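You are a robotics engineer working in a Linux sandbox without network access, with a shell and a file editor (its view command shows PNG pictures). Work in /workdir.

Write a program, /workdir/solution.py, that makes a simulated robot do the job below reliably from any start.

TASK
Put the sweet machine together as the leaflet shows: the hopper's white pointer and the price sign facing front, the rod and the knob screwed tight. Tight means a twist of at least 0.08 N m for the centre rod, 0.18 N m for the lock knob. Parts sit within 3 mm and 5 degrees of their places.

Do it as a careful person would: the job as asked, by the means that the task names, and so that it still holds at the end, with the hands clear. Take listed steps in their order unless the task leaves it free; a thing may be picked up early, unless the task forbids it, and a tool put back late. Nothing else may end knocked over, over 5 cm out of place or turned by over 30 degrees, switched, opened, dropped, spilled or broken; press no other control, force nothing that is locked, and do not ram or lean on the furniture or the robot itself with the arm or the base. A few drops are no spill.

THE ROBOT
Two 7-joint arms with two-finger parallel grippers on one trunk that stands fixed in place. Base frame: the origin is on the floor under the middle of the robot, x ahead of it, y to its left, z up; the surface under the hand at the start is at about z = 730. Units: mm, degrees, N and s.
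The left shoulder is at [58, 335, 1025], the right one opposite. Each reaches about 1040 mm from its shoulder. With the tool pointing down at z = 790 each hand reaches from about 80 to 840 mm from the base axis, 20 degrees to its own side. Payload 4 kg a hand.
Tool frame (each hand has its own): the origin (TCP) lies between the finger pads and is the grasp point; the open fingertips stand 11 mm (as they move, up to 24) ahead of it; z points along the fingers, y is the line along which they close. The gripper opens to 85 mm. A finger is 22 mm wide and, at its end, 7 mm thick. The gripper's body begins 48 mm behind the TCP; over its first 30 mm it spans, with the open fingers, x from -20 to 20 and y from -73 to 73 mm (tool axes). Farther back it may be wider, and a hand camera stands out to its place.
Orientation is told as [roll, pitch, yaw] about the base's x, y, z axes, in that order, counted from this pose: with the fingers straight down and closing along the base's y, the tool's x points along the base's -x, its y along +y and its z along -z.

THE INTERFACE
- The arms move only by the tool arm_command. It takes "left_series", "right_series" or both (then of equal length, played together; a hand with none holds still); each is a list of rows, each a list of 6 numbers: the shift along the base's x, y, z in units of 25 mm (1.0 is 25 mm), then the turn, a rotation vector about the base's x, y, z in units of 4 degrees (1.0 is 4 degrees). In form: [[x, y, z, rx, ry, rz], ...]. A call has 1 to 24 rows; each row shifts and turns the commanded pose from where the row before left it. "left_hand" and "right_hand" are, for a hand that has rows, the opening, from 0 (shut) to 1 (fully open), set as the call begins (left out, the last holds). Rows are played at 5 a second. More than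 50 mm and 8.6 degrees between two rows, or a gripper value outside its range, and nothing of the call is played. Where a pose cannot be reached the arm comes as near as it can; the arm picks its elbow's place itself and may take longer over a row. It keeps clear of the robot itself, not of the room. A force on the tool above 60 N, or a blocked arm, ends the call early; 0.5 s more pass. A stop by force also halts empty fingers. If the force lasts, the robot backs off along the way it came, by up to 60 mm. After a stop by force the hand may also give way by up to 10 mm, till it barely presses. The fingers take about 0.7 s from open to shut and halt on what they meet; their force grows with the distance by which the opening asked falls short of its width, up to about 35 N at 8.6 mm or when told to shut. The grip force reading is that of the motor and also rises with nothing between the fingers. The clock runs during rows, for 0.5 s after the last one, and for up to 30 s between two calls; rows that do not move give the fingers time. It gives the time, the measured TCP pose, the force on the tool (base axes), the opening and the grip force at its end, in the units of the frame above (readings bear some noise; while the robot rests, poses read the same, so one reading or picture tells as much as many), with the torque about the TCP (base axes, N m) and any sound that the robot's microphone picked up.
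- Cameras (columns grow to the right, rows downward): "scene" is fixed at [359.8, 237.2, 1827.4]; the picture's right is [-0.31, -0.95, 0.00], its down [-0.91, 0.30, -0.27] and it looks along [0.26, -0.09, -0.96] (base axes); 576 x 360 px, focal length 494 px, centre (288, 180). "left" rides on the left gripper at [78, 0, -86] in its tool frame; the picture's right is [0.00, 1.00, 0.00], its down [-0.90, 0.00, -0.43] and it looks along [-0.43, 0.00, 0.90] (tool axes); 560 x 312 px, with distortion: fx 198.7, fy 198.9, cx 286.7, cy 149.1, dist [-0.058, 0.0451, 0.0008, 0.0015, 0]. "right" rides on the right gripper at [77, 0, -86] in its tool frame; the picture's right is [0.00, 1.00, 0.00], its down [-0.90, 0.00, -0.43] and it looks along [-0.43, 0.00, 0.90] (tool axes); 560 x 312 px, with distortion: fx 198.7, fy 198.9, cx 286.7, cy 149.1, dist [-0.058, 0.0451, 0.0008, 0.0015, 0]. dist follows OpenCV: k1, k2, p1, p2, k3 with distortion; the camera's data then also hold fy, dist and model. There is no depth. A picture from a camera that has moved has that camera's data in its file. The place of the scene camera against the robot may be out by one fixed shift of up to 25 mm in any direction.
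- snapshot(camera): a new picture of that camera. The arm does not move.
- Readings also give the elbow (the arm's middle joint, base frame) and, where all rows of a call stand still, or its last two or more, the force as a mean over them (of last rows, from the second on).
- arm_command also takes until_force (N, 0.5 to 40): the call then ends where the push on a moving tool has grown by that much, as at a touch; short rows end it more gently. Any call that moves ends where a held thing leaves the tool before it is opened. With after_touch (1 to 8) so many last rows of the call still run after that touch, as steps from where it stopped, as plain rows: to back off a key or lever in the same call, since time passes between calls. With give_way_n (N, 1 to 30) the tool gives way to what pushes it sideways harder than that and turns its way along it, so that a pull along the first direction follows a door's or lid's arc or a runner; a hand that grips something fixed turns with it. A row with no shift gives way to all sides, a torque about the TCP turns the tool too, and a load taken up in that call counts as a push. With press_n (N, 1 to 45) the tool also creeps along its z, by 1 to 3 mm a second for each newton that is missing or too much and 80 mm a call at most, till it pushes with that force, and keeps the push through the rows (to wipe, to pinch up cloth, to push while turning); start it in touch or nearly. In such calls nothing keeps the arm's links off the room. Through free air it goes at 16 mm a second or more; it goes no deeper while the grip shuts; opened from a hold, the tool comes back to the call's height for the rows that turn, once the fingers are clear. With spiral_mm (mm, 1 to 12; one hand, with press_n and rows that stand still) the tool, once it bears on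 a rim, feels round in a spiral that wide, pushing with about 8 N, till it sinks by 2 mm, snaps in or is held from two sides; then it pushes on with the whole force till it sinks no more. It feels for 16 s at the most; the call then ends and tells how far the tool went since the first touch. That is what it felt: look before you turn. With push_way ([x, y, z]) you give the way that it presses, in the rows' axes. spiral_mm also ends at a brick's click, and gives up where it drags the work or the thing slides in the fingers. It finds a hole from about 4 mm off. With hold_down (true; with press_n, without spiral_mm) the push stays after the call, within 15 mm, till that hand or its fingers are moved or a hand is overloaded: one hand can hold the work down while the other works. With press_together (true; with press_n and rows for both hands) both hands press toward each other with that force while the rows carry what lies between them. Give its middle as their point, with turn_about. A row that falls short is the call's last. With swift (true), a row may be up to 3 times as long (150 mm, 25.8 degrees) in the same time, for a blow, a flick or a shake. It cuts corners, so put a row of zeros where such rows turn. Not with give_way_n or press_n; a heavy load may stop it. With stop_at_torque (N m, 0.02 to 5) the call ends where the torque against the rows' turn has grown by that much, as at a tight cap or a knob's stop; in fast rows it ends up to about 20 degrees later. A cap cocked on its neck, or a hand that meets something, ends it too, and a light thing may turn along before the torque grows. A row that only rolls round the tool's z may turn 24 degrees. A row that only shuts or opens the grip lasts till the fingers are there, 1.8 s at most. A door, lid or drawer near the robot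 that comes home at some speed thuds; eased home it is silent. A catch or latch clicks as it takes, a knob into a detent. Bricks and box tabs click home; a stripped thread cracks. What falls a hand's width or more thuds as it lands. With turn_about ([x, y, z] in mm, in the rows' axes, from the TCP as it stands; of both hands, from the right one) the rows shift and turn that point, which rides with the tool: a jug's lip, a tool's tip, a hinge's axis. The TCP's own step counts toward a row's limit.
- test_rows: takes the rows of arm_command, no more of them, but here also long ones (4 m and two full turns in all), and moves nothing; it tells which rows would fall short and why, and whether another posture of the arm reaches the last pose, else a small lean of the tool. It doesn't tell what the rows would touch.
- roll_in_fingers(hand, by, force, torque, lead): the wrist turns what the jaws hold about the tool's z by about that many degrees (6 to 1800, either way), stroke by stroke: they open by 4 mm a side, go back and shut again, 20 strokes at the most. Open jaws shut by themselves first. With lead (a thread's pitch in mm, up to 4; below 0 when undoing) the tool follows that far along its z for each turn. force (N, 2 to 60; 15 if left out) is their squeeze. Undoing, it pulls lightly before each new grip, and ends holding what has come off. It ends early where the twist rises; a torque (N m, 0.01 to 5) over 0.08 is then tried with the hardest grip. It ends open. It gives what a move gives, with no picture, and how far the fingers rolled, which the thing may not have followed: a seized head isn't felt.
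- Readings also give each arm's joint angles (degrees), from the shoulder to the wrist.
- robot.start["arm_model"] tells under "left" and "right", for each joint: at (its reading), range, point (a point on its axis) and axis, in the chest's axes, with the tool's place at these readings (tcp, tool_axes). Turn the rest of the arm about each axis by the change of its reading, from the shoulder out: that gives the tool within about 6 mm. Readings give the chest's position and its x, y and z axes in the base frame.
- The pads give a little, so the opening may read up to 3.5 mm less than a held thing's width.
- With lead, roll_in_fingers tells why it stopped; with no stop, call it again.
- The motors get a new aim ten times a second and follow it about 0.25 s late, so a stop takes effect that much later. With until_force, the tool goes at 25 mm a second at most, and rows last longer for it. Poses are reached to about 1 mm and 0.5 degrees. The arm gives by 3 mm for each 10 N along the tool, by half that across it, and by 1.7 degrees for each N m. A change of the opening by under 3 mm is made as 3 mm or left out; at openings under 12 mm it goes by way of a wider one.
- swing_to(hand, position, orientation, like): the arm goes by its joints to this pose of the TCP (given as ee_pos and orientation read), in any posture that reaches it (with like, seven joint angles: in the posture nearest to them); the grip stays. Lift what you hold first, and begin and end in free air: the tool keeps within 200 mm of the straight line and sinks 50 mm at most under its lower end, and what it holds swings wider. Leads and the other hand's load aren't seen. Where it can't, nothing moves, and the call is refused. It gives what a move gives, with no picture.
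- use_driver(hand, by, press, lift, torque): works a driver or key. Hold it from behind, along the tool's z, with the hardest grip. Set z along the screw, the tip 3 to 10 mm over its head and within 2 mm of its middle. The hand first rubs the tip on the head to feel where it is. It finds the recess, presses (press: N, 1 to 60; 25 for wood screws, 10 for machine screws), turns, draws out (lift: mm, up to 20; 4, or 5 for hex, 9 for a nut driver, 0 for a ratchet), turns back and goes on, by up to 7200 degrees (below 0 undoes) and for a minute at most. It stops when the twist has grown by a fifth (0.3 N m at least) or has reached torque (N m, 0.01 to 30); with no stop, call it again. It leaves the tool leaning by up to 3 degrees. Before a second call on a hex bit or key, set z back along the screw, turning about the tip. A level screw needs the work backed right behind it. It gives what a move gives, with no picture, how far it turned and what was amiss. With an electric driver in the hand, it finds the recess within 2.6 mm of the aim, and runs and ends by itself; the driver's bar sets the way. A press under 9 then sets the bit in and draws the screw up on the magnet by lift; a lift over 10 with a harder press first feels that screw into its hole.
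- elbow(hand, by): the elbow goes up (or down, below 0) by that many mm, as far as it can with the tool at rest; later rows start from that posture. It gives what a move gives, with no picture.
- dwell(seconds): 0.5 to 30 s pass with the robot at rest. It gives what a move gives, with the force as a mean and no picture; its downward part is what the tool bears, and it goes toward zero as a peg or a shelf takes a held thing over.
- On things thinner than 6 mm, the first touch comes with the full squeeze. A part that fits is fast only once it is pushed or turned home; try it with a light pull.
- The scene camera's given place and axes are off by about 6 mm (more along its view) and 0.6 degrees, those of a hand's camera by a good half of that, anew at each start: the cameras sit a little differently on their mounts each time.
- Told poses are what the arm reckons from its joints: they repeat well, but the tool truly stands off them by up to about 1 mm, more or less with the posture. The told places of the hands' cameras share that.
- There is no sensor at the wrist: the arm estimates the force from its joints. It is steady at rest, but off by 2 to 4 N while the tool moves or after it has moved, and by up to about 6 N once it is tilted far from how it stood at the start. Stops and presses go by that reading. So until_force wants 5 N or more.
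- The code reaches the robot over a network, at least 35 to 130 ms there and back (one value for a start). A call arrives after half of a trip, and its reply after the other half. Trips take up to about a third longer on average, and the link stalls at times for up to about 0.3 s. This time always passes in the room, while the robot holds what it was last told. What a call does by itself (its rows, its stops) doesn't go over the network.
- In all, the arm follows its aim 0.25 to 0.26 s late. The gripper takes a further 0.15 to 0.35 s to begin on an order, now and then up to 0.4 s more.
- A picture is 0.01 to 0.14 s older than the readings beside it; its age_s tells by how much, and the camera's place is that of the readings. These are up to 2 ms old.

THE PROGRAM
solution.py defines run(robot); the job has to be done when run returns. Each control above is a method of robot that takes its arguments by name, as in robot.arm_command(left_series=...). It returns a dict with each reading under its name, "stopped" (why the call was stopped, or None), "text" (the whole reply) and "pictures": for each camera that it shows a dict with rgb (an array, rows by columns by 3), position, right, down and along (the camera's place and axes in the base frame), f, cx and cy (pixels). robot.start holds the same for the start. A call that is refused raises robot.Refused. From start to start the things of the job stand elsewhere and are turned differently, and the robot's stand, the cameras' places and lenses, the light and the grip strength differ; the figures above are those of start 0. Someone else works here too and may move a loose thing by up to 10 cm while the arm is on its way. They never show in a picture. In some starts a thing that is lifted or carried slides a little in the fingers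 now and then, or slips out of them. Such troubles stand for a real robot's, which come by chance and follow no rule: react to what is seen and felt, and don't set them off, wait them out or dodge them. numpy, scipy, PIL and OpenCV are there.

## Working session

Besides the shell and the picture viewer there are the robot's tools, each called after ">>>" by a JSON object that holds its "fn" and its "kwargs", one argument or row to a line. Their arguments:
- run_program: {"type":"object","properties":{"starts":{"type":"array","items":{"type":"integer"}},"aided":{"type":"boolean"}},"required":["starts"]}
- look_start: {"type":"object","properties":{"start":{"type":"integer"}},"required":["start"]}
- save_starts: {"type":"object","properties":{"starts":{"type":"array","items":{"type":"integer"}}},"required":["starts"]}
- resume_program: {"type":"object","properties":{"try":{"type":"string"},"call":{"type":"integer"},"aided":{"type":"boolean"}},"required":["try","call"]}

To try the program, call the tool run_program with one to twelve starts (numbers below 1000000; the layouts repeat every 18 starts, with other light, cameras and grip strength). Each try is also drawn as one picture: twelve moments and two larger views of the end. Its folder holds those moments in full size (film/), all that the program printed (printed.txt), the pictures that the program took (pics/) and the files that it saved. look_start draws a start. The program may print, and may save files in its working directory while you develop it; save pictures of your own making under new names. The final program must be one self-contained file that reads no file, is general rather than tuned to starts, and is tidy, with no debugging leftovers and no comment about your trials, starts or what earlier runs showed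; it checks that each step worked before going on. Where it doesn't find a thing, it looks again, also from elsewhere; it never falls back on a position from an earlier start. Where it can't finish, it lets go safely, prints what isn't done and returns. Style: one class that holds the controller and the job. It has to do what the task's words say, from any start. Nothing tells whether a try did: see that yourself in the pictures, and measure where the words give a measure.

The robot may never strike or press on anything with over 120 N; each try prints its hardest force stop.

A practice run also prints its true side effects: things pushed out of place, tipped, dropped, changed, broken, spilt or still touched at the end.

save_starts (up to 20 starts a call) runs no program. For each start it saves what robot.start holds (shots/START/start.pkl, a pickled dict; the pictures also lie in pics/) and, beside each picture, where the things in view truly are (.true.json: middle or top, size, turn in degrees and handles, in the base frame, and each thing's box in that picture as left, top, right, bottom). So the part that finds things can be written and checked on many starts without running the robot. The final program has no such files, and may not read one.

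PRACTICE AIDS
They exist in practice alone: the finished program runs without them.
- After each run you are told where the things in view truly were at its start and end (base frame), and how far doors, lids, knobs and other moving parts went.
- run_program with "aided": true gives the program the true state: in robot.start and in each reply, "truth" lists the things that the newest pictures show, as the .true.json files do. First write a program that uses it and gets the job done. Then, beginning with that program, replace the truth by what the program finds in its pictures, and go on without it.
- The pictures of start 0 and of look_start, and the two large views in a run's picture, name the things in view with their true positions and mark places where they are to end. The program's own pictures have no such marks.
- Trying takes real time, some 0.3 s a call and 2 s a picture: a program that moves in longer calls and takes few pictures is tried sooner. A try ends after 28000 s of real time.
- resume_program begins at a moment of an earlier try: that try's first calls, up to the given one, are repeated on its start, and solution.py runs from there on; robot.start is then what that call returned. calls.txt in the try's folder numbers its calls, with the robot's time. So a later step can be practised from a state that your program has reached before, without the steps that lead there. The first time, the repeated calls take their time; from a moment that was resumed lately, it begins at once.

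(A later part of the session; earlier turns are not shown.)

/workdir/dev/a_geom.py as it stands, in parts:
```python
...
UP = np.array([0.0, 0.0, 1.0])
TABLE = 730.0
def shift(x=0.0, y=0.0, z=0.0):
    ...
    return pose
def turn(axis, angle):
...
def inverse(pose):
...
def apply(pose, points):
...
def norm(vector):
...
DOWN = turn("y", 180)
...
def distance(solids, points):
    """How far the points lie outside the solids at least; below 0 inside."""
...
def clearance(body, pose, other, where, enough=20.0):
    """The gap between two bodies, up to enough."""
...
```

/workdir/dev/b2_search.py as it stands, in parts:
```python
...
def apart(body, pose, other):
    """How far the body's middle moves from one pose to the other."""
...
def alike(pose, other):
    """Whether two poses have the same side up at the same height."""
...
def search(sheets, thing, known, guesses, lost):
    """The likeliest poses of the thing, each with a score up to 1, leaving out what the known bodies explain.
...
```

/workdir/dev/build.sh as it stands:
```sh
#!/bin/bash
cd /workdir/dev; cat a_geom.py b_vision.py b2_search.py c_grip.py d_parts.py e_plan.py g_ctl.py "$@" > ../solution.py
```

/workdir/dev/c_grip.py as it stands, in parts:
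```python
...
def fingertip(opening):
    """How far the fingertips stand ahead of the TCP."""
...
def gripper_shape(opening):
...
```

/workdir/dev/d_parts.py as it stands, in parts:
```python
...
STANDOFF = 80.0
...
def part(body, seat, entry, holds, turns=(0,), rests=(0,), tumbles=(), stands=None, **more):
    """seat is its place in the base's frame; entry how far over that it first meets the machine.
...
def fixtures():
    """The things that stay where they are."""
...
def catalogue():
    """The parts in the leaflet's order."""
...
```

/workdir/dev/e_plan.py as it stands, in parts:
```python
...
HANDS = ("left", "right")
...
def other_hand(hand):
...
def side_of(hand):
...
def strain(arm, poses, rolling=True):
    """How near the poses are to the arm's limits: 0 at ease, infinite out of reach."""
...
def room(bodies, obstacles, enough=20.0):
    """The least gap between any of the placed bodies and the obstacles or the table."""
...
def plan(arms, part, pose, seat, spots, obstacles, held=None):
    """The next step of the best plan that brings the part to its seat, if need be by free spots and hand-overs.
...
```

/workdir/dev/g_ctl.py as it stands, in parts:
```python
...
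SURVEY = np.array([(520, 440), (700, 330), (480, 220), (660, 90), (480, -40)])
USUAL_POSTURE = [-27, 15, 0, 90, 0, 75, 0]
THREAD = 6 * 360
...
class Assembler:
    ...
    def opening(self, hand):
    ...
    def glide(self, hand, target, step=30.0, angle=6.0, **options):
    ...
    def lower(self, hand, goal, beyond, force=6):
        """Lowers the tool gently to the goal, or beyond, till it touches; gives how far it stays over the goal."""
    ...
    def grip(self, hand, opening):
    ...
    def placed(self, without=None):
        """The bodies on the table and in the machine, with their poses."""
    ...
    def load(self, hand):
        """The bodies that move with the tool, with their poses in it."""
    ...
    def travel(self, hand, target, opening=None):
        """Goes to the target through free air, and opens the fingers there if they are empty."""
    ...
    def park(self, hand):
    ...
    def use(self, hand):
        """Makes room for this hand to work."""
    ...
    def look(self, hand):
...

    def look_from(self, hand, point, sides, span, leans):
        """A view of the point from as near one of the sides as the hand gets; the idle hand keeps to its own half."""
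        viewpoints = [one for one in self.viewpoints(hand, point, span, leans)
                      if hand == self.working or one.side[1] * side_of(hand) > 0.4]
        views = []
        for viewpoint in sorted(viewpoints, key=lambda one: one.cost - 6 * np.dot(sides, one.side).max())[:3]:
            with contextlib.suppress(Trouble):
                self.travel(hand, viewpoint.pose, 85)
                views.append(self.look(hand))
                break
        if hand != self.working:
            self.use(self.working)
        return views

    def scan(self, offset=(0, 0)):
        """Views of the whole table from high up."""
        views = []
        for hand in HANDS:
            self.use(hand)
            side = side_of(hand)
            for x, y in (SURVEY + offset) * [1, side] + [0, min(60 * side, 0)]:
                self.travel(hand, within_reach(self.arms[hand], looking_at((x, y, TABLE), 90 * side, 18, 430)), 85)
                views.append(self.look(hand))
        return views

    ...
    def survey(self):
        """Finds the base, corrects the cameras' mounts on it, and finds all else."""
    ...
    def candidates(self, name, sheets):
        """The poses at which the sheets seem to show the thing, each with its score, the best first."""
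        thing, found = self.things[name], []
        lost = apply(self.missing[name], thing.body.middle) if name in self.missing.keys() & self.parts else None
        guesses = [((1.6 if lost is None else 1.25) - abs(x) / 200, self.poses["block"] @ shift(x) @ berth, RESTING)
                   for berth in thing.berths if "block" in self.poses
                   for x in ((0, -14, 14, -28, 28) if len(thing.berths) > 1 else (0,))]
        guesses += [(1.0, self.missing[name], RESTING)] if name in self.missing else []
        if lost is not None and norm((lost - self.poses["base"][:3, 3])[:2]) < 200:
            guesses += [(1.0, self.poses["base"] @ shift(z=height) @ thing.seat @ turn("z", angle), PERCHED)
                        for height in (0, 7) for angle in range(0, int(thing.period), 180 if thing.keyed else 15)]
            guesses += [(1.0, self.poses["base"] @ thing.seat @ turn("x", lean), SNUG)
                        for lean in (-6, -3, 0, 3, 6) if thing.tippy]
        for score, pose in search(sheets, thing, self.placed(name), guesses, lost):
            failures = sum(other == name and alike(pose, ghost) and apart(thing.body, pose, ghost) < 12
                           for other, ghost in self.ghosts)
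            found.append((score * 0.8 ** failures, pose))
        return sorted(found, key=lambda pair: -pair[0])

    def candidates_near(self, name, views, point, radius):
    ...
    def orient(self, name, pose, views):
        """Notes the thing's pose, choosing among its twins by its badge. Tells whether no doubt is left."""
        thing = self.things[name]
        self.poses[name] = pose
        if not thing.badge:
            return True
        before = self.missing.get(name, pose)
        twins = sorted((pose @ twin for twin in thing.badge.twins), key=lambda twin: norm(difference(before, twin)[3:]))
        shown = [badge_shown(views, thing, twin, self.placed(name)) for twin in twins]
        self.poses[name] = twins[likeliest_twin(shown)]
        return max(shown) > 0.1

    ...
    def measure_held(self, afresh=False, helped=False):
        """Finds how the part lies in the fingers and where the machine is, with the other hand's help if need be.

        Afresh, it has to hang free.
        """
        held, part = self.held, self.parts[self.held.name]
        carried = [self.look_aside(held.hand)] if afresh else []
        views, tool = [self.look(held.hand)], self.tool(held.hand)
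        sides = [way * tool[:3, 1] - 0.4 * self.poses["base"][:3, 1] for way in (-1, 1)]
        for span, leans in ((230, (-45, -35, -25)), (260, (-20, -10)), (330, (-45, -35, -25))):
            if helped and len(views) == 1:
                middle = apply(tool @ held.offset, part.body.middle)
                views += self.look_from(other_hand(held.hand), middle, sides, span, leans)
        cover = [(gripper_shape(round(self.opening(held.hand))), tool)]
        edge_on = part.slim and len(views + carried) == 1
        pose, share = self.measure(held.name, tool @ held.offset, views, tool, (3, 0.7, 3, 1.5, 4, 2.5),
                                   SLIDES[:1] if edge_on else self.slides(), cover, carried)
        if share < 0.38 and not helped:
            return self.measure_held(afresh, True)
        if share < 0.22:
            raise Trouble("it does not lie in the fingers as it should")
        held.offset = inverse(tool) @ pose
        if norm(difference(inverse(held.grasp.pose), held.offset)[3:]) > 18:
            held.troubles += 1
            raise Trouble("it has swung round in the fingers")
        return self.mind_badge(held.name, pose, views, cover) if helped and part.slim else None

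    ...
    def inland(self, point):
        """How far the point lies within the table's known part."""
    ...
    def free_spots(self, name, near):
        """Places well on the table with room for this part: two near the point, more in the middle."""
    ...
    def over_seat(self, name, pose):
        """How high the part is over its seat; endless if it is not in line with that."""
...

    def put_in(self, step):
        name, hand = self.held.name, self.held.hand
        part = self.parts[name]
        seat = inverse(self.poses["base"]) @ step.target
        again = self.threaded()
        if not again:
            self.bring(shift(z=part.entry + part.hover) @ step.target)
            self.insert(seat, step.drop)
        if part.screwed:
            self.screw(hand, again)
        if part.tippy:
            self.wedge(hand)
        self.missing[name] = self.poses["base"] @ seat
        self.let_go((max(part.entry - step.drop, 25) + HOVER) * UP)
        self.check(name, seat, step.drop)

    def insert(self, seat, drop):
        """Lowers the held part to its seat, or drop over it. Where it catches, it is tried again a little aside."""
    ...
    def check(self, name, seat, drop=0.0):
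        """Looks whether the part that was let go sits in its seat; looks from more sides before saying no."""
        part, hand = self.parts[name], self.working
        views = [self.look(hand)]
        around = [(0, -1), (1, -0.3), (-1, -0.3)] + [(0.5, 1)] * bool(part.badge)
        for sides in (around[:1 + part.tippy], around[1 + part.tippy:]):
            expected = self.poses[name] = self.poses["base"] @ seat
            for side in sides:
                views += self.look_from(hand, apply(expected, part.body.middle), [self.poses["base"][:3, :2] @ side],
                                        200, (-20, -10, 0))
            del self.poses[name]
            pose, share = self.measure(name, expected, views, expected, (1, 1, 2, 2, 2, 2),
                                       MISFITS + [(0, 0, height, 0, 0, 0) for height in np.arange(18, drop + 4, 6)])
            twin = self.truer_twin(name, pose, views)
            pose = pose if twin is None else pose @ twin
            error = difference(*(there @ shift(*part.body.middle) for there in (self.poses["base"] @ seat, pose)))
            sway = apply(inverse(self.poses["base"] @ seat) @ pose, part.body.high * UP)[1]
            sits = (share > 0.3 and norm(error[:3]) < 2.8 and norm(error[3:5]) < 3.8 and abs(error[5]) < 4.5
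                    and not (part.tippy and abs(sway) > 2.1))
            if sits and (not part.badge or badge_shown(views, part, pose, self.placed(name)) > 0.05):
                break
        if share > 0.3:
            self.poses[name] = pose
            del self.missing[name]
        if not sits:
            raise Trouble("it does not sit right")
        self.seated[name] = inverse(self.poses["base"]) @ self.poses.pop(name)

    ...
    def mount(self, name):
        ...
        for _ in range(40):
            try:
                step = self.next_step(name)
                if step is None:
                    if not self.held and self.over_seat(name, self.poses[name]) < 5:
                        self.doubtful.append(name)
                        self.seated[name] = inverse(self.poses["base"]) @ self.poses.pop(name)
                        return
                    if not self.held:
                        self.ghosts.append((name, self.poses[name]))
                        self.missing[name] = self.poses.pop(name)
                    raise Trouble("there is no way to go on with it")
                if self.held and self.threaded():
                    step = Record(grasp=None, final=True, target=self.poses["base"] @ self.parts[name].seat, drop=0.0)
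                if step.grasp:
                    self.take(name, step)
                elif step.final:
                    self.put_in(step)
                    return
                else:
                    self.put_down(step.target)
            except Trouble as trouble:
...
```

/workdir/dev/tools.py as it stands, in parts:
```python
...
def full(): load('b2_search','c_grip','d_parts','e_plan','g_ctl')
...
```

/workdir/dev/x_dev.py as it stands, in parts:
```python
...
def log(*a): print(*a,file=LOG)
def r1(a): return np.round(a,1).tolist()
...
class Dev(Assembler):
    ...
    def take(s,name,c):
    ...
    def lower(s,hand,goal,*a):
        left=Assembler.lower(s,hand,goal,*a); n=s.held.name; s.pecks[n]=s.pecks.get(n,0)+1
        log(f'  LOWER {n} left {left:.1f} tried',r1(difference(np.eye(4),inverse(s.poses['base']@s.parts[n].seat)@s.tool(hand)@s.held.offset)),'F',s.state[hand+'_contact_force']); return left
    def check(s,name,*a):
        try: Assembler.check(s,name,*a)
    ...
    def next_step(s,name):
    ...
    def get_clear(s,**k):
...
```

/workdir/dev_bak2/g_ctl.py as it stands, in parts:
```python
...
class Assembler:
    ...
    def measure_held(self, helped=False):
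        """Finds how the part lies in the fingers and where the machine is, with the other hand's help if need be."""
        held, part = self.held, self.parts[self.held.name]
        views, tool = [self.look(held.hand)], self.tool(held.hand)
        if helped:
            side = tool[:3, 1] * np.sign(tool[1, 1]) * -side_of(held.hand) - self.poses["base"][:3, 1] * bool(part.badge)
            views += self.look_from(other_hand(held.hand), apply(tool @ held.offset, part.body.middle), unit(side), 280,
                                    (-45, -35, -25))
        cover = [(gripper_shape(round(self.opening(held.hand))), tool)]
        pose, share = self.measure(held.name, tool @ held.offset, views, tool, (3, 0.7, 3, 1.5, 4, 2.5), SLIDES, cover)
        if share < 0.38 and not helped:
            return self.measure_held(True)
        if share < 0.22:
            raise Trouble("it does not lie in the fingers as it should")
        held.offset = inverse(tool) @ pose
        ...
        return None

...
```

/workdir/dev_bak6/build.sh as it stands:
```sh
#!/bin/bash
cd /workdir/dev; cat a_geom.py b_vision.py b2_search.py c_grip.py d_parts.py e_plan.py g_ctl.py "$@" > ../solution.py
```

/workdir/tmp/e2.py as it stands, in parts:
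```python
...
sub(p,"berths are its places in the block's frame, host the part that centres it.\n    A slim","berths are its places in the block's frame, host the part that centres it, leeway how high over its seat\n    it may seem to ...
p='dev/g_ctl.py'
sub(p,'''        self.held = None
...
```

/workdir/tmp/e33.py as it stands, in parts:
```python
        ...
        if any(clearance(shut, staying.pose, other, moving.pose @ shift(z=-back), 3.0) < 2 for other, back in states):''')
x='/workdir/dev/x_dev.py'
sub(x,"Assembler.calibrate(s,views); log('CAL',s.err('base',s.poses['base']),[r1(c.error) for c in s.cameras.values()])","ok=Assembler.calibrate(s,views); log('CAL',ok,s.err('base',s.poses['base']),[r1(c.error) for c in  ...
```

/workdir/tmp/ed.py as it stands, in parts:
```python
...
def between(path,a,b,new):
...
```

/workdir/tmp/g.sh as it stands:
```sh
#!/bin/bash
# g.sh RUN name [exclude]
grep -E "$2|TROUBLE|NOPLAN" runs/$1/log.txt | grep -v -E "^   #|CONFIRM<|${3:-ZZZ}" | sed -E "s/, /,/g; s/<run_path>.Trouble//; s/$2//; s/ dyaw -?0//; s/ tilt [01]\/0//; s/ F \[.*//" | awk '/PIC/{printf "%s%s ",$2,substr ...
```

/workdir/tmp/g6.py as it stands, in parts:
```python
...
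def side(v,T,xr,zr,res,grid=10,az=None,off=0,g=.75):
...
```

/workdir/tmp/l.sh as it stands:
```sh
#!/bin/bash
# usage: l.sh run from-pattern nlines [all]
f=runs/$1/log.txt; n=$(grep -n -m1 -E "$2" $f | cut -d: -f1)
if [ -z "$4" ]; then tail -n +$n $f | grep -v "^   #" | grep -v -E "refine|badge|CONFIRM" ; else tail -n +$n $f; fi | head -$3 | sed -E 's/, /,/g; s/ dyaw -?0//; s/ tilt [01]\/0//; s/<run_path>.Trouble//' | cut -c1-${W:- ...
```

View /workdir/tmp/o.png

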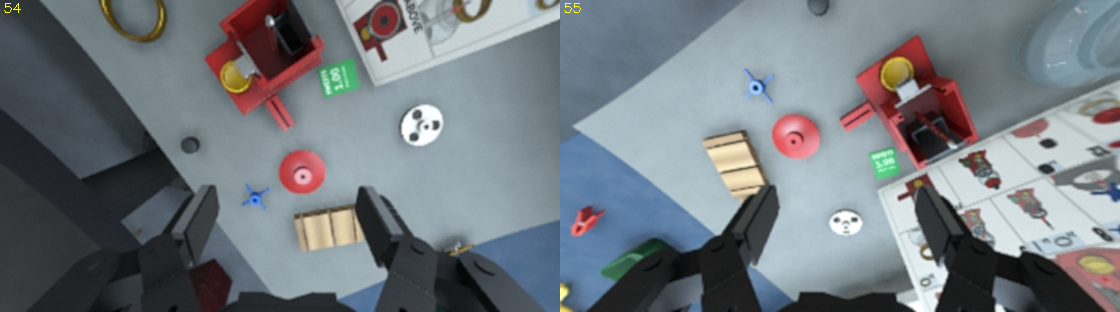

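```bash
cd /workdir && export OMP_NUM_THREADS=1 && sed -n 275,320p dev/e_plan.py; W=200 tmp/g.sh 030_start49 "catch dish" | tail -9; for r in 030_start46 030_start47 029_start52 029_start42; do echo $r; W=220 tmp/g.sh $r "hopper" "TROUBLE|CONFIRM|CAND|DECIDE" | sed -E 's/step \[[^]]*\]//; s/ +LOWER  left ([-0-9.]+) tried \[([^,]*),([^,]*),[^,]*,[^,]*,[^,]*,([^]]*)\]/\1@\2,\3,\4/' | awk '/@/{printf "%s  ",$0; next}{print}'; done
```

```text
                passing[np.abs(shapes - shapes[pairs[0]]) < 1e-5] = np.inf
        elif not held:
            hand, grasp = ways[chain[0][0]]
            return Record(hand=hand, grasp=grasp, approach=inverse(pose) @ tools[0, chain[0][0]])
        elif chain[0][1] is None:
            hand, grasp = ways[chain[1][0]]
            return Record(hand=hand, grasp=grasp, approach=grasp.pose, meeting=meetings[0, chain[1][0]])
        else:
            return Record(grasp=None, target=places[chain[0][1]], final=len(chain) == 1, drop=drops[0])
    return None


def spare_place(arm, load, poses, obstacles):
    """Of the poses for the held part, the one that the arm reaches best with room for the fingers, if any."""
    tools = np.array(poses) @ inverse(load[1][1])
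    costs = strain(arm, tools) + strain(arm, shift(z=LIFT) @ tools) + 40 * (1 + tools[:, 2, 2]) ** 2
    for number in np.argsort(costs):
        bodies = [(load[0][0], tools[number] @ shift(z=-3)), (gripper_shape(85), tools[number] @ shift(z=-STANDOFF))]
        if costs[number] < 15 and room(bodies, obstacles, 2.0) >= 1:
            return poses[number]
    return None


# ---------------------------------------------------------------- feeling for a seat
# The chances are kept on a grid of errors in x, y and yaw.

ERRORS = np.stack(np.meshgrid(*[np.linspace(-6, 6, 41)] * 2, np.linspace(-5, 5, 21), indexing="ij"), -1)


def first_chances(centre, angle, spreads):
    """Chances round a centre, with spreads along the heading angle, across it and in yaw."""
    return (1 + (((ERRORS - centre) @ turn("z", angle)[:3, :3] / spreads) ** 2).sum(-1) / 4) ** -3.5


def after_miss(chances, tried, keyed, play=0.85):
    """The chances once a part has caught at the tried errors."""
    gaps = np.min([norm((ERRORS - error) * [1, 1, keyed / 1.5]) for error in tried], 0)
    return chances * (1 - 0.9 * np.exp(-(gaps / play) ** 4))


def likeliest(chances, keyed):
    summed = gaussian_filter(chances, (1.2, 1.2, 0.8 * keyed))
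    return ERRORS[np.unravel_index(summed.argmax(), summed.shape)]
164r 165r 166r   CAND  [(0.34,[657,-63,748],2),(0.33,[658,-63,750],171),(0.33,[658,-63,750],172),(0.32,[657,-63,751],3)]
167l 168l 169l   CAND  [(0.09,[633,635,737],180),(0.08,[635,636,737],0),(0.08,[705,621,737],0),(0.07,[705,626,737],180)]
DECIDE  False 
170l 171l 172l 173l 174l 175r 176r 177r 178r 179r   CAND  [(0.26,[657,-63,751],3),(0.25,[658,-62,746],1),(0.22,[703,611,737],0),(0.21,[704,611,737],180)]
180r 181r 182r   CAND  [(0.33,[657,-63,749],2),(0.33,[656,-63,751],3),(0.32,[657,-63,752],168),(0.31,[656,-60,750],171)]
183l 184l 185l   CAND  [(0.09,[633,641,736],0),(0.08,[706,629,736],180),(0.08,[632,639,737],180),(0.08,[705,628,737],0)]
DECIDE  True err [0.3,0.4,0.5] tilt 2/0
NOPLAN  2
186l 187l 188l 
030_start46
PLAN  left  w 5.4 call 496
94l 95l 96l 97l   MEASURE  0.78  err [-0.7,-0.3,-0.8] tilt 0/1 | seen off [1.5,1.9,75.7,-0.1,-0.3,-0.7] TRUE off [1.9,1.1,76.6] yaw -1 tilt 1
5.1@-0.2,0.8,0.1  5.1@-0.3,0.8,-0.9  98l   MEASURE  0.75  err [-0.7,-0.1,-0.8] | seen off [-0.4,-0.0,8.7,-0.2,0.3,-0.9] TRUE off [-0.0,-0.1,9.6] yaw -1 tilt 0
5.2@-0.4,0.4,1.0  5.0@-0.2,0.6,-0.2  4.9@0.2,0.6,1.6  5.2@-0.2,0.7,-1.6  5.3@-0.3,0.4,0.2  99l 100r   MEASURE  0.68  err [-1.2,0.0,-0.8] tilt 0/1 | seen off [-0.7,0.7,8.7,-0.2,-0.3,-0.0] TRUE off [-0.1,0.9,9.6] yaw 0 tilt 1
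5.3@0.7,0.8,-0.5  5.5@-0.2,0.6,1.8  5.6@-0.6,-0.3,-1.4  5.5@-0.3,0.8,0.5  5.6@-0.1,0.6,-2.6  101l   MEASURE  0.76  err [-1.0,-0.1,-1.0] | seen off [-0.7,0.8,8.3,-0.4,0.2,-2.7] TRUE off [-0.1,0.9,9.6] yaw -3 tilt 0
3.3@0.4,0.1,1.1  102l   MEASURE  0.75  err [-1.2,-0.3,-1.3] tilt 1/1 | seen off [0.5,0.4,4.1,-0.0,-0.6,1.3] TRUE off [0.9,1.0,5.6] yaw 1 tilt 1
5.6@-0.3,1.0,-0.5  5.9@-0.5,0.6,1.2  5.6@-0.3,0.1,-0.9  5.6@0.3,0.8,2.5  103l 104r   MEASURE  0.69  err [-0.5,0.4,-0.5] dyaw -1 | seen off [-0.0,0.2,8.9,-0.1,0.0,2.6] TRUE off [1.0,0.0,9.6] yaw 3 tilt 0
5.9@0.5,1.1,-1.5  5.6@-0.6,1.2,1.6  5.7@-0.3,1.1,-1.5  4.6@0.0,1.0,0.8  5.8@0.6,0.9,-2.4  105l   MEASURE  0.72  err [-0.6,-0.1,-0.5] dyaw -1 | seen off [0.5,-0.0,9.0,-0.1,0.1,-2.7] TRUE off [1.0,0.0,9.6] yaw -2 tilt 0
5.8@-0.5,0.9,3.1  5.4@-0.4,0.7,0.4  5.7@-0.0,0.1,1.2  5.6@0.7,1.2,-0.4  -0.3@-0.1,-0.2,0.0  106l   MEASURE  0.51  err [-1.0,0.3,-0.9] dyaw -1 | seen off [-0.6,0.9,-0.4,-0.3,0.2,-0.4] TRUE off [1.0,0.0,0.6] yaw 0 tilt 0
107l 108l   MEASURE  0.75  err [-1.2,0.8,-0.5] | seen off [-0.2,-0.0,-0.7,-0.1,-0.2,-0.1] TRUE off [1.0,0.0,-0.4] yaw 0 tilt 0
CHECK  True TRUE off [1.0,0.0,-0.4] yaw 0 tilt 0
030_start47
PLAN  left  w 5.4 call 397
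76l 77l 78l 79l   MEASURE  0.76  err [-0.1,-0.4,0.6] dyaw 1 tilt 1/2 | seen off [-0.7,0.6,79.1,-0.2,1.2,0.5] TRUE off [-0.3,-0.5,78.6] yaw 0 tilt 2
2.9@0.3,-0.1,0.2  3.9@0.8,0.1,-0.6  80l   MEASURE  0.73  err [0.4,-0.7,0.6] tilt 1/2 | seen off [0.9,0.2,6.3,0.8,0.7,0.1] TRUE off [1.7,-1.5,5.6] yaw 0 tilt 2
6.5@0.5,-0.1,1.1  6.6@-0.0,-0.1,-0.6  6.8@0.1,-0.3,1.0  6.5@-0.2,-0.2,-2.0  5.1@0.1,0.2,2.1  81l 82r   MEASURE  0.71  err [0.2,-0.2,0.5] dyaw 1 tilt 0/1 | seen off [-0.0,0.0,8.3,0.1,0.5,2.1] TRUE off [0.7,-1.5,7.6] yaw 1 tilt 1
6.7@0.7,0.8,-0.2  6.9@0.4,-0.6,0.2  7.0@-0.2,0.1,0.5  7.2@0.6,-0.4,-1.6  6.9@-0.2,-0.2,-0.8  83l   MEASURE  0.75  err [-0.3,-0.3,0.6] tilt 0/1 | seen off [-0.5,-0.1,10.4,0.1,0.3,-1.0] TRUE off [-0.3,-1.5,9.6] yaw -2 tilt 1
1.0@0.6,0.5,0.9  84l   MEASURE  0.71  err [0.5,-0.8,0.2] | seen off [1.0,0.5,1.1,-0.2,0.1,0.9] TRUE off [1.7,-1.5,0.6] yaw 0 tilt 0
85l 86l   MEASURE  0.72  err [0.5,-0.1,0.0] | seen off [0.7,-0.7,-0.4,0.3,-0.0,0.3] TRUE off [1.7,-1.5,-0.4] yaw 0 tilt 0
CHECK  True TRUE off [1.7,-1.5,-0.4] yaw 0 tilt 0
029_start52
PLAN  left  w 5.4 call 373
75l 76l 77l 78l   MEASURE  0.63  err [-0.8,0.1,-0.7] tilt 2/2 | seen off [0.0,-1.0,77.9,-1.5,0.1,0.7] TRUE off [1.7,-0.4,78.6] yaw 1 tilt 2
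5.5@-0.1,0.2,-0.2  5.5@0.2,-0.3,1.2  79l   MEASURE  0.70  err [-0.3,0.5,-0.9] | seen off [0.9,-0.8,9.2,-0.3,0.0,1.5] TRUE off [1.7,-0.4,9.6] yaw 2 tilt 0
5.5@-0.0,0.0,-1.2  5.6@-0.1,0.3,0.6  5.3@-0.6,0.1,-1.3  6.0@0.4,0.3,1.9  5.8@0.8,0.1,-0.2  80l 81r   MEASURE  0.67  err [-0.3,0.4,-1.3] | seen off [0.7,-0.0,7.8,-0.2,0.2,0.1] TRUE off [1.5,0.6,8.6] yaw 0 tilt 0
5.4@-0.3,0.1,-0.0  6.0@0.7,0.1,-2.0  5.4@-0.5,0.0,1.5  5.6@0.1,-0.1,-0.9  5.9@0.5,0.4,1.0  82l   MEASURE  0.66  err [-0.6,0.5,-0.8] dyaw 1 | seen off [0.7,0.1,8.3,-0.1,-0.3,1.3] TRUE off [1.5,0.6,8.6] yaw 1 tilt 0
5.6@-0.4,-0.1,-0.2  5.9@-0.4,-0.0,-2.7  6.0@0.9,0.0,3.0  -0.3@0.0,-0.7,0.3  83l   MEASURE  0.67  err [-0.8,0.7,-0.3] | seen off [0.5,-0.5,-0.2,-0.2,-0.1,0.2] TRUE off [1.7,-0.4,-0.4] yaw 0 tilt 0
84l 85l   MEASURE  0.65  err [0.5,1.3,-0.3] | seen off [0.1,-0.5,-0.5,-0.0,0.5,-0.1] TRUE off [0.7,-0.5,-0.4] yaw 0 tilt 0
86l 87l 88l   MEASURE  0.70  err [0.8,1.3,0.1] | seen off [0.4,-0.5,-0.2,-0.1,0.4,-0.1] TRUE off [0.7,-0.5,-0.4] yaw 0 tilt 0
CHECK  True TRUE off [0.7,-0.5,-0.4] yaw 0 tilt 0
029_start42
PLAN  left  w 5.4 call 399
72l 73l 74l 75l   MEASURE  0.69  err [-0.5,-0.2,0.3] tilt 1/2 | seen off [-0.3,-0.1,78.9,1.0,-0.0,-0.3] TRUE off [1.3,0.5,78.6] yaw -1 tilt 2
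5.4@0.2,-0.4,0.2  6.6@0.4,-0.3,-1.2  76l   MEASURE  0.66  err [-1.0,-0.7,0.9] tilt 0/1 | seen off [0.3,-0.1,9.7,0.0,0.0,-1.4] TRUE off [1.3,0.5,8.6] yaw -2 tilt 1
6.2@0.1,0.2,1.2  5.6@0.0,-0.0,-0.3  7.5@0.8,0.4,0.6  7.5@0.3,-0.3,-1.6  7.3@0.6,-0.3,1.9  77l 78r   MEASURE  0.66  err [-0.4,-0.0,0.8] tilt 0/1 | seen off [0.8,-0.6,10.5,0.3,0.1,2.1] TRUE off [1.4,-0.5,9.6] yaw 1 tilt 1
0.8@0.1,-0.5,0.6  79l   MEASURE  0.67  err [-0.2,-0.4,0.2] dyaw -1 | seen off [0.2,-0.4,0.9,-0.2,-0.3,0.5] TRUE off [0.4,-0.5,0.6] yaw 0 tilt 0
80l 81l   MEASURE  0.72  err [-0.3,0.1,0.6] dyaw -1 | seen off [-0.4,-1.1,0.2,-0.0,0.1,0.3] TRUE off [0.4,-0.5,-0.4] yaw 0 tilt 0
CHECK  True TRUE off [0.4,-0.5,-0.4] yaw 0 tilt 0
```

```bash
cd /workdir && export OMP_NUM_THREADS=1 && W=200 tmp/g.sh 030_start49 "catch dish" | sed -n '5,22p'; grep -E "PIC 13[2-9]|PIC 14[0-2]" runs/030_start49/log.txt; W=150 tmp/l.sh 030_start49 "CHECK lock knob" 16
```

```text
27r   CONFIRM  err [0.9,0.9,0.3]
28r 29r   MEASURE  0.60 step [-0.3,0.1,-0.4,-0.2,0.2,-0.0] err [0.5,0.6,0.7] | seen off [0.2,-0.6,19.5,0.4,-0.3,74.7] TRUE off [1.1,-0.5,19.0] yaw -28 tilt 0
  LOWER  left 0.4 tried [-0.2,0.7,0.4,-0.1,0.0,75.2]
30r   MEASURE  0.61 step [-0.1,-0.0,0.1,0.0,-0.4,0.0] err [0.1,0.5,0.6] | seen off [0.1,0.6,0.2,-0.4,-0.3,75.2] TRUE off [0.5,0.3,-0.1] yaw -28 tilt 0
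31r 32r   MEASURE  0.75 step [0.3,0.1,-0.2,-0.5,-0.2,-0.0] err [0.3,0.7,0.2] | seen off [0.2,0.3,-0.0,-0.3,-0.5,75.0] TRUE off [0.5,0.3,-0.1] yaw -27 tilt 0
CHECK  True TRUE off [0.5,0.3,-0.1] yaw -27 tilt 0
  MEASURE  0.69 step [-0.3,-0.5,6.2,-8.7,-0.0,0.0] err [0.8,0.6,5.8] tilt 9/0 | seen off [-0.0,0.3,6.3,-8.7,-0.1,0.3] TRUE off [0.5,0.3,-0.1] yaw -28 tilt 0
  MEASURE  0.70 step [-0.2,-0.7,6.2,-8.6,0.0,-0.0] err [0.9,0.4,5.6] tilt 9/0 | seen off [-0.1,0.3,6.2,-8.6,0.0,0.1] TRUE off [0.5,0.3,-0.1] yaw -28 tilt 0
CHECK  False TRUE off [0.5,0.3,-0.1] yaw -28 tilt 0
NOPLAN  1
TROUBLE : there is no way to go on with it
135r 136r 137r   CAND  [(0.37,[657,-62,746],1),(0.33,[657,-62,751],2),(0.25,[657,-62,754],9),(0.15,[658,-62,747],156)]
138r 139r 140r   CAND  [(0.31,[658,-63,747],1),(0.3,[657,-62,749],1),(0.2,[656,-61,754],9),(0.15,[660,-59,745],159)]
DECIDE  False 
141l 142l 143l 144l 145l 146r 147r 148r 149r 150r   CAND  [(0.21,[657,-63,748],1),(0.2,[657,-63,751],2),(0.15,[656,-62,754],9),(0.11,[585,598,736],0)]
151r 152r 153r   CAND  [(0.39,[657,-63,748],2),(0.37,[657,-63,750],3),(0.24,[656,-61,754],9),(0.2,[659,-60,746],157)]
DECIDE  False 
154l 155l 156l 157l 158l 159r 160r 161r 162r 163r   CAND  [(0.27,[656,-62,747],2),(0.26,[655,-62,750],2),(0.18,[653,-61,754],9),(0.17,[708,609,737],180)]
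  PIC 132 right check<put_in lock knob
  PIC 133 right look_from<check<put_in lock knob
  PIC 134 right check<recheck<<module> lock knob
  PIC 135 right look_round<relocate<next_step catch dish
  PIC 136 right look_round<relocate<next_step catch dish
  PIC 137 right look_round<relocate<next_step catch dish
  PIC 138 right look_round<decide<relocate<next_step catch dish
  PIC 139 right look_round<decide<relocate<next_step catch dish
  PIC 140 right look_round<decide<relocate<next_step catch dish
  PIC 141 left scan<relocate<next_step catch dish
  PIC 142 left scan<relocate<next_step catch dish
CHECK lock knob True TRUE off [0.5,-0.4,0.3] yaw 67 tilt 0
  PIC 134 right check<recheck<<module> lock knob
  MACHINE 0.69 err [-0.1,1.5,-0.6] dyaw -1
  MEASURE catch dish 0.69 step [-0.3,-0.5,6.2,-8.7,-0.0,0.0] err [0.8,0.6,5.8] tilt 9/0 | seen off [-0.0,0.3,6.3,-8.7,-0.1,0.3] TRUE off [0.5,0.3,-0.1
  MACHINE 0.70 err [-0.1,1.5,-0.6] dyaw -1
  MEASURE catch dish 0.70 step [-0.2,-0.7,6.2,-8.6,0.0,-0.0] err [0.9,0.4,5.6] tilt 9/0 | seen off [-0.1,0.3,6.2,-8.6,0.0,0.1] TRUE off [0.5,0.3,-0.1]
CHECK catch dish False TRUE off [0.5,0.3,-0.1] yaw -28 tilt 0
NOPLAN catch dish 1
TROUBLE : there is no way to go on with it
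  PIC 135 right look_round<relocate<next_step catch dish
  PIC 136 right look_round<relocate<next_step catch dish
  PIC 137 right look_round<relocate<next_step catch dish
  CAND catch dish [(0.37,[657,-62,746],1),(0.33,[657,-62,751],2),(0.25,[657,-62,754],9),(0.15,[658,-62,747],156)]
  PIC 138 right look_round<decide<relocate<next_step catch dish
  PIC 139 right look_round<decide<relocate<next_step catch dish
  PIC 140 right look_round<decide<relocate<next_step catch dish
```

```bash
cd /workdir && export OMP_NUM_THREADS=1 && python - <<'EOF'
import sys; sys.path.insert(0,'tmp'); from ed import *
g='dev/g_ctl.py'
between(g,'    def look_from(','    def scan(','''    def look_from(self, hand, point, sides, ranges):
        """A view of the point from as near one of the sides as the hand gets; the idle hand keeps to its own half.

        ranges are the spans and leans to look from, the best first.
        """
        def poses():
            for span, leans in ranges:
                viewpoints = [one for one in self.viewpoints(hand, point, span, leans)
                              if hand == self.working or one.side[1] * side_of(hand) > 0.4]
                for one in sorted(viewpoints, key=lambda one: one.cost - 6 * np.dot(sides, one.side).max())[:3]:
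                    yield one.pose

        views = []
        for pose in poses():
            with contextlib.suppress(Trouble):
                self.travel(hand, pose, 85)
                views.append(self.look(hand))
                break
        if hand != self.working:
            self.use(self.working)
        return views

''')
between(g,'        for span, leans in ((230,','        cover = [(gripper_shape(round(self.opening(held.hand)))','''        if helped:
            middle = apply(tool @ held.offset, part.body.middle)
            views += self.look_from(other_hand(held.hand), middle, sides, HELPING)
''')
sub(g,'''                                        200, (-20, -10, 0))''','''                                        CHECKING)''')
sub(g,'USUAL_POSTURE =','''HELPING = [(230, (-45, -35, -25)), (260, (-20, -10)), (330, (-45, -35, -25))]
CHECKING = [(200, (-20, -10, 0)), (300, (-20, 0, 20, 40))]
USUAL_POSTURE =''')
sub(g,'''        for score, pose in search(sheets, thing, self.placed(name), guesses, lost):
            failures = sum(other == name and alike(pose, ghost) and apart(thing.body, pose, ghost) < 12
                           for other, ghost in self.ghosts)
            found.append((score * 0.8 ** failures, pose))
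        return sorted(found, key=lambda pair: -pair[0])
''','''        found = [(score * 0.8 ** self.failures(name, pose), pose)
                 for score, pose in search(sheets, thing, self.placed(name), guesses, lost)]
        return sorted(found, key=lambda pair: -pair[0])

    def failures(self, name, pose):
        """How often the thing could not be taken from this pose."""
        return sum(other == name and alike(pose, ghost) and apart(self.things[name].body, pose, ghost) < 12
                   for other, ghost in self.ghosts)
''')
sub(g,'''        thing, found = self.things[name], []
        lost =''','''        thing = self.things[name]
        lost =''')
sub(g,'''    def put_in(self, step):''','''    def draw_out(self, name):
        """Slides a part that is too hemmed in to be taken into the open, under the shut fingertips."""
        pose = self.poses[name]
        drag = plan_drag(self.arms, self.parts[name].body, pose, self.placed(name), self.inland)
        if drag is None:
            return
        self.use(drag.hand)
        self.grip(drag.hand, 0)
        self.travel(drag.hand, shift(z=STANDOFF) @ drag.touch)
        self.glide(drag.hand, shift(z=10) @ drag.touch, step=4, until_force=8)
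        if self.lower(drag.hand, drag.touch, 3.0) < 8:
            pressing = shift(z=-2.5) @ self.aims[drag.hand]
            self.glide(drag.hand, pressing)
            self.glide(drag.hand, shift(*drag.way) @ pressing, step=4, until_force=18)
            self.poses[name] = shift(*drag.way) @ pose
        self.glide(drag.hand, shift(z=STANDOFF) @ self.aims[drag.hand], step=10)

    def put_in(self, step):''')
sub(g,'''                    if not self.held:
                        self.ghosts.append((name, self.poses[name]))
                        self.missing[name] = self.poses.pop(name)
                    raise''','''                    if not self.held:
                        self.ghosts.append((name, self.poses[name]))
                        if self.failures(name, self.poses[name]) > 1 and self.over_seat(name, self.poses[name]) > 250:
                            self.draw_out(name)
                        self.missing[name] = self.poses.pop(name)
                    raise''')
sub('dev/e_plan.py','''def spare_place(''','''def plan_drag(arms, body, pose, obstacles, inland):
    """A hand, the pose at which its shut fingers touch the body's middle, and a level way on which it slides free."""
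    def gap(way):
        return min(clearance(body, shift(*way) @ pose, other, where, 60.0) for other, where in obstacles)

    middle, shut = apply(pose, body.middle), gripper_shape(0)
    column = np.mgrid[-8:9:2, -8:9:2, TABLE:TABLE + 120].reshape(3, -1).T + middle * [1, 1, 0]
    top = max(column[distance(body.solids, apply(inverse(pose), column)) < 0.5, 2], default=TABLE + 9)
    touches = []
    for facing, axis, lean in itertools.product(range(0, 360, 15), "xy", (-30, -15, 0, 15, 30)):
        touch = turn("z", facing) @ turn(axis, lean) @ DOWN @ shift(z=-fingertip(0))
        touch = shift(*middle[:2], top - apply(touch, shut.corners)[:, 2].min()) @ touch
        if clearance(shut, shift(z=5) @ touch, body, pose, 0.0) >= 0 and room([(shut, touch)], obstacles, 1.0) >= 1:
            touches += [(hand, touch, (lean / 20) ** 2) for hand in HANDS]
    ways = [length * turn("z", angle)[:3, 0] for length in (35, 70, 110) for angle in range(0, 360, 20)]
    for way in sorted(ways, key=lambda way: norm(way) / 8 - gap(way)):
        steps = np.linspace(0 * way, way, int(norm(way) / 10))
        if inland(middle + way) < min(inland(middle), 20) or min(map(gap, steps)) < min(gap(steps[0]) - 1, 3):
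            continue
        costs = [cost + max(strain(arms[hand], shift(*end) @ touch) for end in (STANDOFF * UP, way, 0 * way))
                 for hand, touch, cost in touches]
        for number in np.argsort(costs)[:np.isfinite(costs).sum()]:
            hand, touch, _ = touches[number]
            stops = [(shut, shift(*step) @ touch) for step in [*(steps + 4 * UP), 30 * UP, STANDOFF * UP]]
            if room(stops, obstacles, 4.0) >= 4:
                return Record(hand=hand, touch=touch, way=way)
    return None


def spare_place(''')
EOF
cat > tmp/dg.py <<'EOF'
import sys,glob,time; sys.path.insert(0,'dev'); import tools; tools.full(); from tools import *
P=catalogue()
for f in sorted(x for g in sys.argv[1:] for x in glob.glob(f'runs/{g}/noplan1.pkl')):
    try: d=pickle.load(open(f,'rb'))
    except Exception as e: print(f,e); continue
    if d['held'] or 'arms' not in d: continue
    a=Assembler.__new__(Assembler); a.parts=P; a.things=fixtures()|P; a.poses,a.seated,a.table,a.arms=d['poses'],d['seated'],d['table'],d['arms']; n=d['name']; t=time.time()
    r=plan_drag(a.arms,P[n].body,d['pose'],a.placed(n),a.inland); t=time.time()-t
    pl=lambda p: plan(a.arms,P[n],p,a.poses['base']@P[n].seat,a.free_spots(n,p[:2,3]),a.placed(n)) is not None
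    print(f,n,np.int32(apply(d['pose'],P[n].body.middle)),'plan',pl(d['pose']),r and (r.hand,r.way,r.touch[:3,2],r.touch[2,3],'then',pl(shift(*r.way)@d['pose'])),round(t,1),flush=True)
EOF
python tmp/dg.py "*"; cat dev/x_drop.py; grep -n "^STANDOFF\|^LIFT\|^HOVER" dev/*.py
```

```text
runs/021_start10000/noplan1.pkl catch dish [669 -25 746] plan False ('right', array([ 53.62, -45.  ,   0.  ]), array([ 0.07,  0.25, -0.97]), np.float64(785.2386234572515), 'then', False) 0.7
runs/021_start13010/noplan1.pkl price sign [ 528 -412  768] plan False ('right', array([32.89, 11.97,  0.  ]), array([-0.07, -0.25, -0.97]), np.float64(825.2386234572515), 'then', False) 2.3
runs/024_start22/noplan1.pkl centre rod [649   5 737] plan False ('left', array([-53.62,  45.  ,   0.  ]), array([-0.  , -0.26, -0.97]), np.float64(770.2386234572515), 'then', True) 1.2
runs/024_start23/noplan1.pkl coin plate [677  90 805] plan False ('left', array([-110.,    0.,    0.]), array([ 0.,  0., -1.]), np.float64(850.2167807552994), 'then', True) 0.9
runs/027_start34/noplan1.pkl dosing wheel [ 865 -313  741] plan False None 0.7
runs/030_start45/noplan1.pkl price sign [746 -27 731] plan False ('right', array([-17.5 , -30.31,   0.  ]), array([ 0.25,  0.07, -0.97]), np.float64(758.3327567993927), 'then', True) 0.8
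runs/030_start49/noplan1.pkl catch dish [657 -63 754] plan False None 3.1


class Enough(LookupError): pass
NAMES=list(catalogue())
SETS={0:(NAMES[:5],NAMES[:5]),1:(NAMES[5:10],NAMES[5:10]),2:(['hopper','large ring']+NAMES[9:],NAMES[10:]),
      3:(['price sign','centre rod','lock knob'],['price sign','centre rod','lock knob'])}
class Dropper(Dev):
    def __init__(s,robot):
        Dev.__init__(s,robot); n=s.start_no=int(os.getcwd().split('start')[-1]); s.rng=np.random.default_rng(n); s.dropped=set(); s.broken=False
        s.todo,s.which=SETS[n//1000%10]; s.tilt=[(0,25),(70,120)][n//10000%10]; s.count=0
    def inject(s,name):
        if name in s.dropped or s.held.origin is None or name not in s.which: return
        s.dropped.add(name); h=s.held.hand; rng=s.rng
        for _ in range(200):
            up=rng.uniform(40,150); tilt=rng.uniform(*s.tilt); az=rng.uniform(0,360)
            t=shift(z=up)@s.aims[h]
            if s.tilt[0]>0: t[:2,3]=s.free_spots(name,t[:2,3])[rng.integers(3)]; t[2,3]=TABLE+rng.uniform(90,150)
            else: t[:2,3]+=unit(s.table.mean((0,1))-t[:2,3])*np.clip(70-s.inland(t[:2,3]),0,50)*up/200
            t[:3,:3]=(turn('z',az)@turn('x',tilt)@turn('z',-az)@t)[:3,:3]
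            if strain(s.arms[h],t)<3 and room([(b,t@o) for b,o in s.load(h)]+[(LIMB,t@shift(z=-470))],s.obstacles(h),20)>=20: break
        else: return
        s.travel(h,t); s.rest(h); log('INJECT',name,round(up),round(tilt))
        w=s.held.width; s.grip(h,w+15); s.call('dwell',seconds=1); s.grip(h,max(w-14,0))
        raise Trouble('DROP')
    def put_in(s,step):
        if not s.broken: return Dev.put_in(s,step)
        s.held.origin=None; n=s.held.name; s.put_back(); s.poses[n]=s.missing.pop(n)
    def get_clear(s,**k):
        s.count+=1; Dev.get_clear(s,**k)
        if s.count>5 and not k: raise Enough('too many troubles')
    def mount(s,name):
        if name not in s.todo: return
        s.count=0
        try: Dev.mount(s,name)
        except LookupError as e:
            print('FAILED',name,e); s.broken=name not in('catch dish','price sign','dosing wheel','stirrer','small ring','coin box','domed lid'); s.get_clear(keep=False); s.missing.pop(name,None)
    def recheck(s,name): pass
def run(robot):
    np.set_printoptions(suppress=True); cv2.setNumThreads(1)
    d=Dropper(robot); d.assemble(); print('pecks',{k[:7]:v for k,v in d.pecks.items() if v>2},'pics',d.npic,'cpu',round(time.process_time()))
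dev/d_parts.py:6:STANDOFF = 80.0
dev/d_parts.py:7:LIFT = 40.0
dev/d_parts.py:8:HOVER = 15.0
```

```bash
cd /workdir && export OMP_NUM_THREADS=1 && python - <<'EOF'
import sys; sys.path.insert(0,'tmp'); from ed import *
e='dev/e_plan.py'
sub(e,'''    touches = []
''','''    if top > TABLE + 45 or apply(pose, body.corners)[:, 2].min() > TABLE + 14:
        return None
    touches = []
''')
sub(e,'''        steps = np.linspace(0 * way, way, int(norm(way) / 10))''','''        steps = np.linspace(0 * way, way, int(norm(way) / 4))''')
sub(e,'''the body's middle, and a level way on which it slides free."""''','''a low body's middle, and a way on which it slides free."""''')
EOF
python tmp/dg.py "*"
cat > dev/x_drag.py <<'EOF'
class Dragger(Dropper):
    def assemble(s):
        s.survey(); s.which=['price sign','centre rod']; s.tilt=(70,120)
        for n in ('price sign','centre rod','coin plate','chute plate','catch dish','small ring','domed lid','lock knob','stirrer'):
            try:
                if n in s.which:
                    try: s.take(n,s.next_step(n))
                    except Trouble as t: s.count=0; s.get_clear()
                s.next_step(n); before=np.array(s.T[n]['centre']); p=s.poses[n]; tilt=s.T[n]['tilt']
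                log('DRAG',n); s.draw_out(n); way=(s.poses[n]-p)[:3,3]; s.missing[n]=s.poses.pop(n); s.count=0; s.get_clear(); s.next_step(n)
                print(n,'way',r1(way),'moved',s.T[n]['centre']-before,'tilt',tilt,s.T[n]['tilt'])
            except Trouble as t: print(n,t); s.count=0; s.get_clear()
        s.park(s.working)
    def lower(s,*a):
        return (Dev if s.held else Assembler).lower(s,*a)
def run(robot):
    np.set_printoptions(suppress=True); cv2.setNumThreads(1); Dragger(robot).assemble()
EOF
python - <<'EOF'
import sys; sys.path.insert(0,'/workdir/tmp'); from ed import *
sub('/workdir/dev/x_dev.py','''        left=Assembler.lower(s,hand,goal,*a); n=s.held.name;''','''        left=Assembler.lower(s,hand,goal,*a)
        if not s.held: log('  TOUCH',round(left,1)); return left
        n=s.held.name;''')
EOF
dev/build.sh x_dev.py x_drop.py x_drag.py
```

```text
runs/021_start10000/noplan1.pkl catch dish [669 -25 746] plan False ('right', array([ 53.62, -45.  ,   0.  ]), array([ 0.07,  0.25, -0.97]), np.float64(785.2386234572515), 'then', False) 0.8
runs/021_start13010/noplan1.pkl price sign [ 528 -412  768] plan False None 0.0
runs/024_start22/noplan1.pkl centre rod [649   5 737] plan False ('left', array([-53.62,  45.  ,   0.  ]), array([-0.  , -0.26, -0.97]), np.float64(770.2386234572515), 'then', True) 1.2
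runs/024_start23/noplan1.pkl coin plate [677  90 805] plan False None 0.0
runs/027_start34/noplan1.pkl dosing wheel [ 865 -313  741] plan False None 1.2
runs/030_start45/noplan1.pkl price sign [746 -27 731] plan False ('right', array([-17.5 , -30.31,   0.  ]), array([ 0.25,  0.07, -0.97]), np.float64(758.3327567993927), 'then', True) 0.8
runs/030_start49/noplan1.pkl catch dish [657 -63 754] plan False None 0.0
```

>>> {"fn": "run_program", "kwargs": {
  "starts": [45],
  "aided": true
}}

```text
start 45: the program ran to its end; ended at 933 s after 421 calls; force stops 0; side effects: none; picture: runs/031_start45/film.png
truly, at the start (base frame, mm): sweet machine base middle [654.0, 31.0, 805.0], turned -86.0 degrees; coin box middle [616.0, -405.0, 770.0], turned 133.0 degrees; catch dish middle [463.0, -278.0, 737.0], turned -122.0 degrees; chute plate middle [699.0, -110.0, 739.0], turned -95.0 degrees; coin plate middle [811.0, -456.0, 739.0], turned 3.0 degrees; price sign middle [652.0, -294.0, 768.0], turned -108.0 degrees; hopper middle [675.0, 469.0, 750.0], turned -157.0 degrees; dosing wheel middle [841.0, -170.0, 741.0], turned 93.0 degrees; stirrer middle [508.0, -147.0, 738.0], turned -86.0 degrees; large ring middle [509.0, 443.0, 738.0], turned -157.0 degrees; globe middle [676.0, 272.0, 777.0], turned -80.0 degrees; small ring middle [516.0, 219.0, 737.0], turned 125.0 degrees; domed lid middle [614.0, -144.0, 743.0], turned 8.0 degrees; centre rod middle [702.0, -310.0, 789.0], turned -108.0 degrees; lock knob middle [462.0, 3.0, 740.0], turned -122.0 degrees; parts block middle [633.0, -287.0, 743.0], turned -108.0 degrees
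truly, at the end (base frame, mm): sweet machine base middle [654.0, 31.0, 805.0], turned -86.0 degrees; coin box middle [616.0, -405.0, 770.0], turned 133.0 degrees; catch dish middle [481.0, -249.0, 737.0], turned -122.0 degrees; chute plate middle [726.0, -134.0, 739.0], turned -95.0 degrees; coin plate middle [811.0, -450.0, 738.0], turned 3.0 degrees; price sign middle [634.0, -97.0, 731.0], turned 60.0 degrees; hopper middle [675.0, 469.0, 750.0], turned -157.0 degrees; dosing wheel middle [841.0, -170.0, 741.0], turned 93.0 degrees; stirrer middle [470.0, -86.0, 738.0], turned -84.0 degrees; large ring middle [509.0, 443.0, 738.0], turned -157.0 degrees; globe middle [676.0, 272.0, 777.0], turned -80.0 degrees; small ring middle [515.0, 227.0, 737.0], turned 125.0 degrees; domed lid middle [607.0, -178.0, 743.0], turned 9.0 degrees; centre rod middle [549.0, -146.0, 737.0], turned 157.0 degrees; lock knob middle [497.0, 3.0, 740.0], turned -122.0 degrees; clothes peg middle [550.0, -680.0, 728.0], turned -70.0 degrees
  found price sign 633 -99 739 err [-1.2, -0.6, -7.2] dyaw -180 tilt 90/90
  found price sign 633 -99 739 err [-1.3, -0.5, -7.1] dyaw 180 tilt 90/90
price sign way [0.0, 0.0, 0.0] moved [0. 0. 0.] tilt 90 90
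  found stirrer 504 -147 738 err [-0.2, -0.5, -0.2] dyaw 1 tilt 0/0
  found centre rod 549 -146 737 err [-0.0, -0.0, 0.3] dyaw 0 tilt 90/90
  found centre rod 549 -146 737 err [-0.4, -0.1, 0.3] dyaw 0 tilt 90/90
centre rod way [0.0, 0.0, 0.0] moved [0. 0. 0.] tilt 90 90
  found coin plate 811 -450 738 err [-0.4, -0.4, 0.7] dyaw 0 tilt 90/90
coin plate way [17.5, 30.3, 0.0] moved [ 0.  6. -1.] tilt 126 90
  found chute plate 726 -134 739 err [-0.4, -0.2, -0.7] dyaw 0 tilt 40/38
chute plate way [26.8, -22.5, 0.0] moved [ 27. -24.   0.] tilt 38 38
  found catch dish 481 -249 737 err [-1.1, 0.2, 0.4] dyaw -0 tilt 0/0
catch dish way [17.5, 30.3, 0.0] moved [18. 29.  0.] tilt 0 0
  found small ring 515 227 737 err [-0.2, -0.5, -0.0] dyaw 0 tilt 0/0
small ring way [-6.1, 34.5, 0.0] moved [-1.  8.  0.] tilt 0 0
  found domed lid 607 -178 743 err [-0.5, -0.8, 0.3] dyaw 0 tilt 0/0
domed lid way [-6.1, -34.5, 0.0] moved [ -6. -33.   0.] tilt 0 0
  found lock knob 497 3 740 err [-1.0, -1.0, -0.2] dyaw -0 tilt 0/0
lock knob way [35.0, 0.0, 0.0] moved [35.  0.  0.] tilt 0 0
  found stirrer 470 -86 738 err [-1.0, -0.9, -0.3] dyaw -0 tilt 0/0
stirrer way [-35.0, 60.6, 0.0] moved [-34.  61.   0.] tilt 0 0
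```

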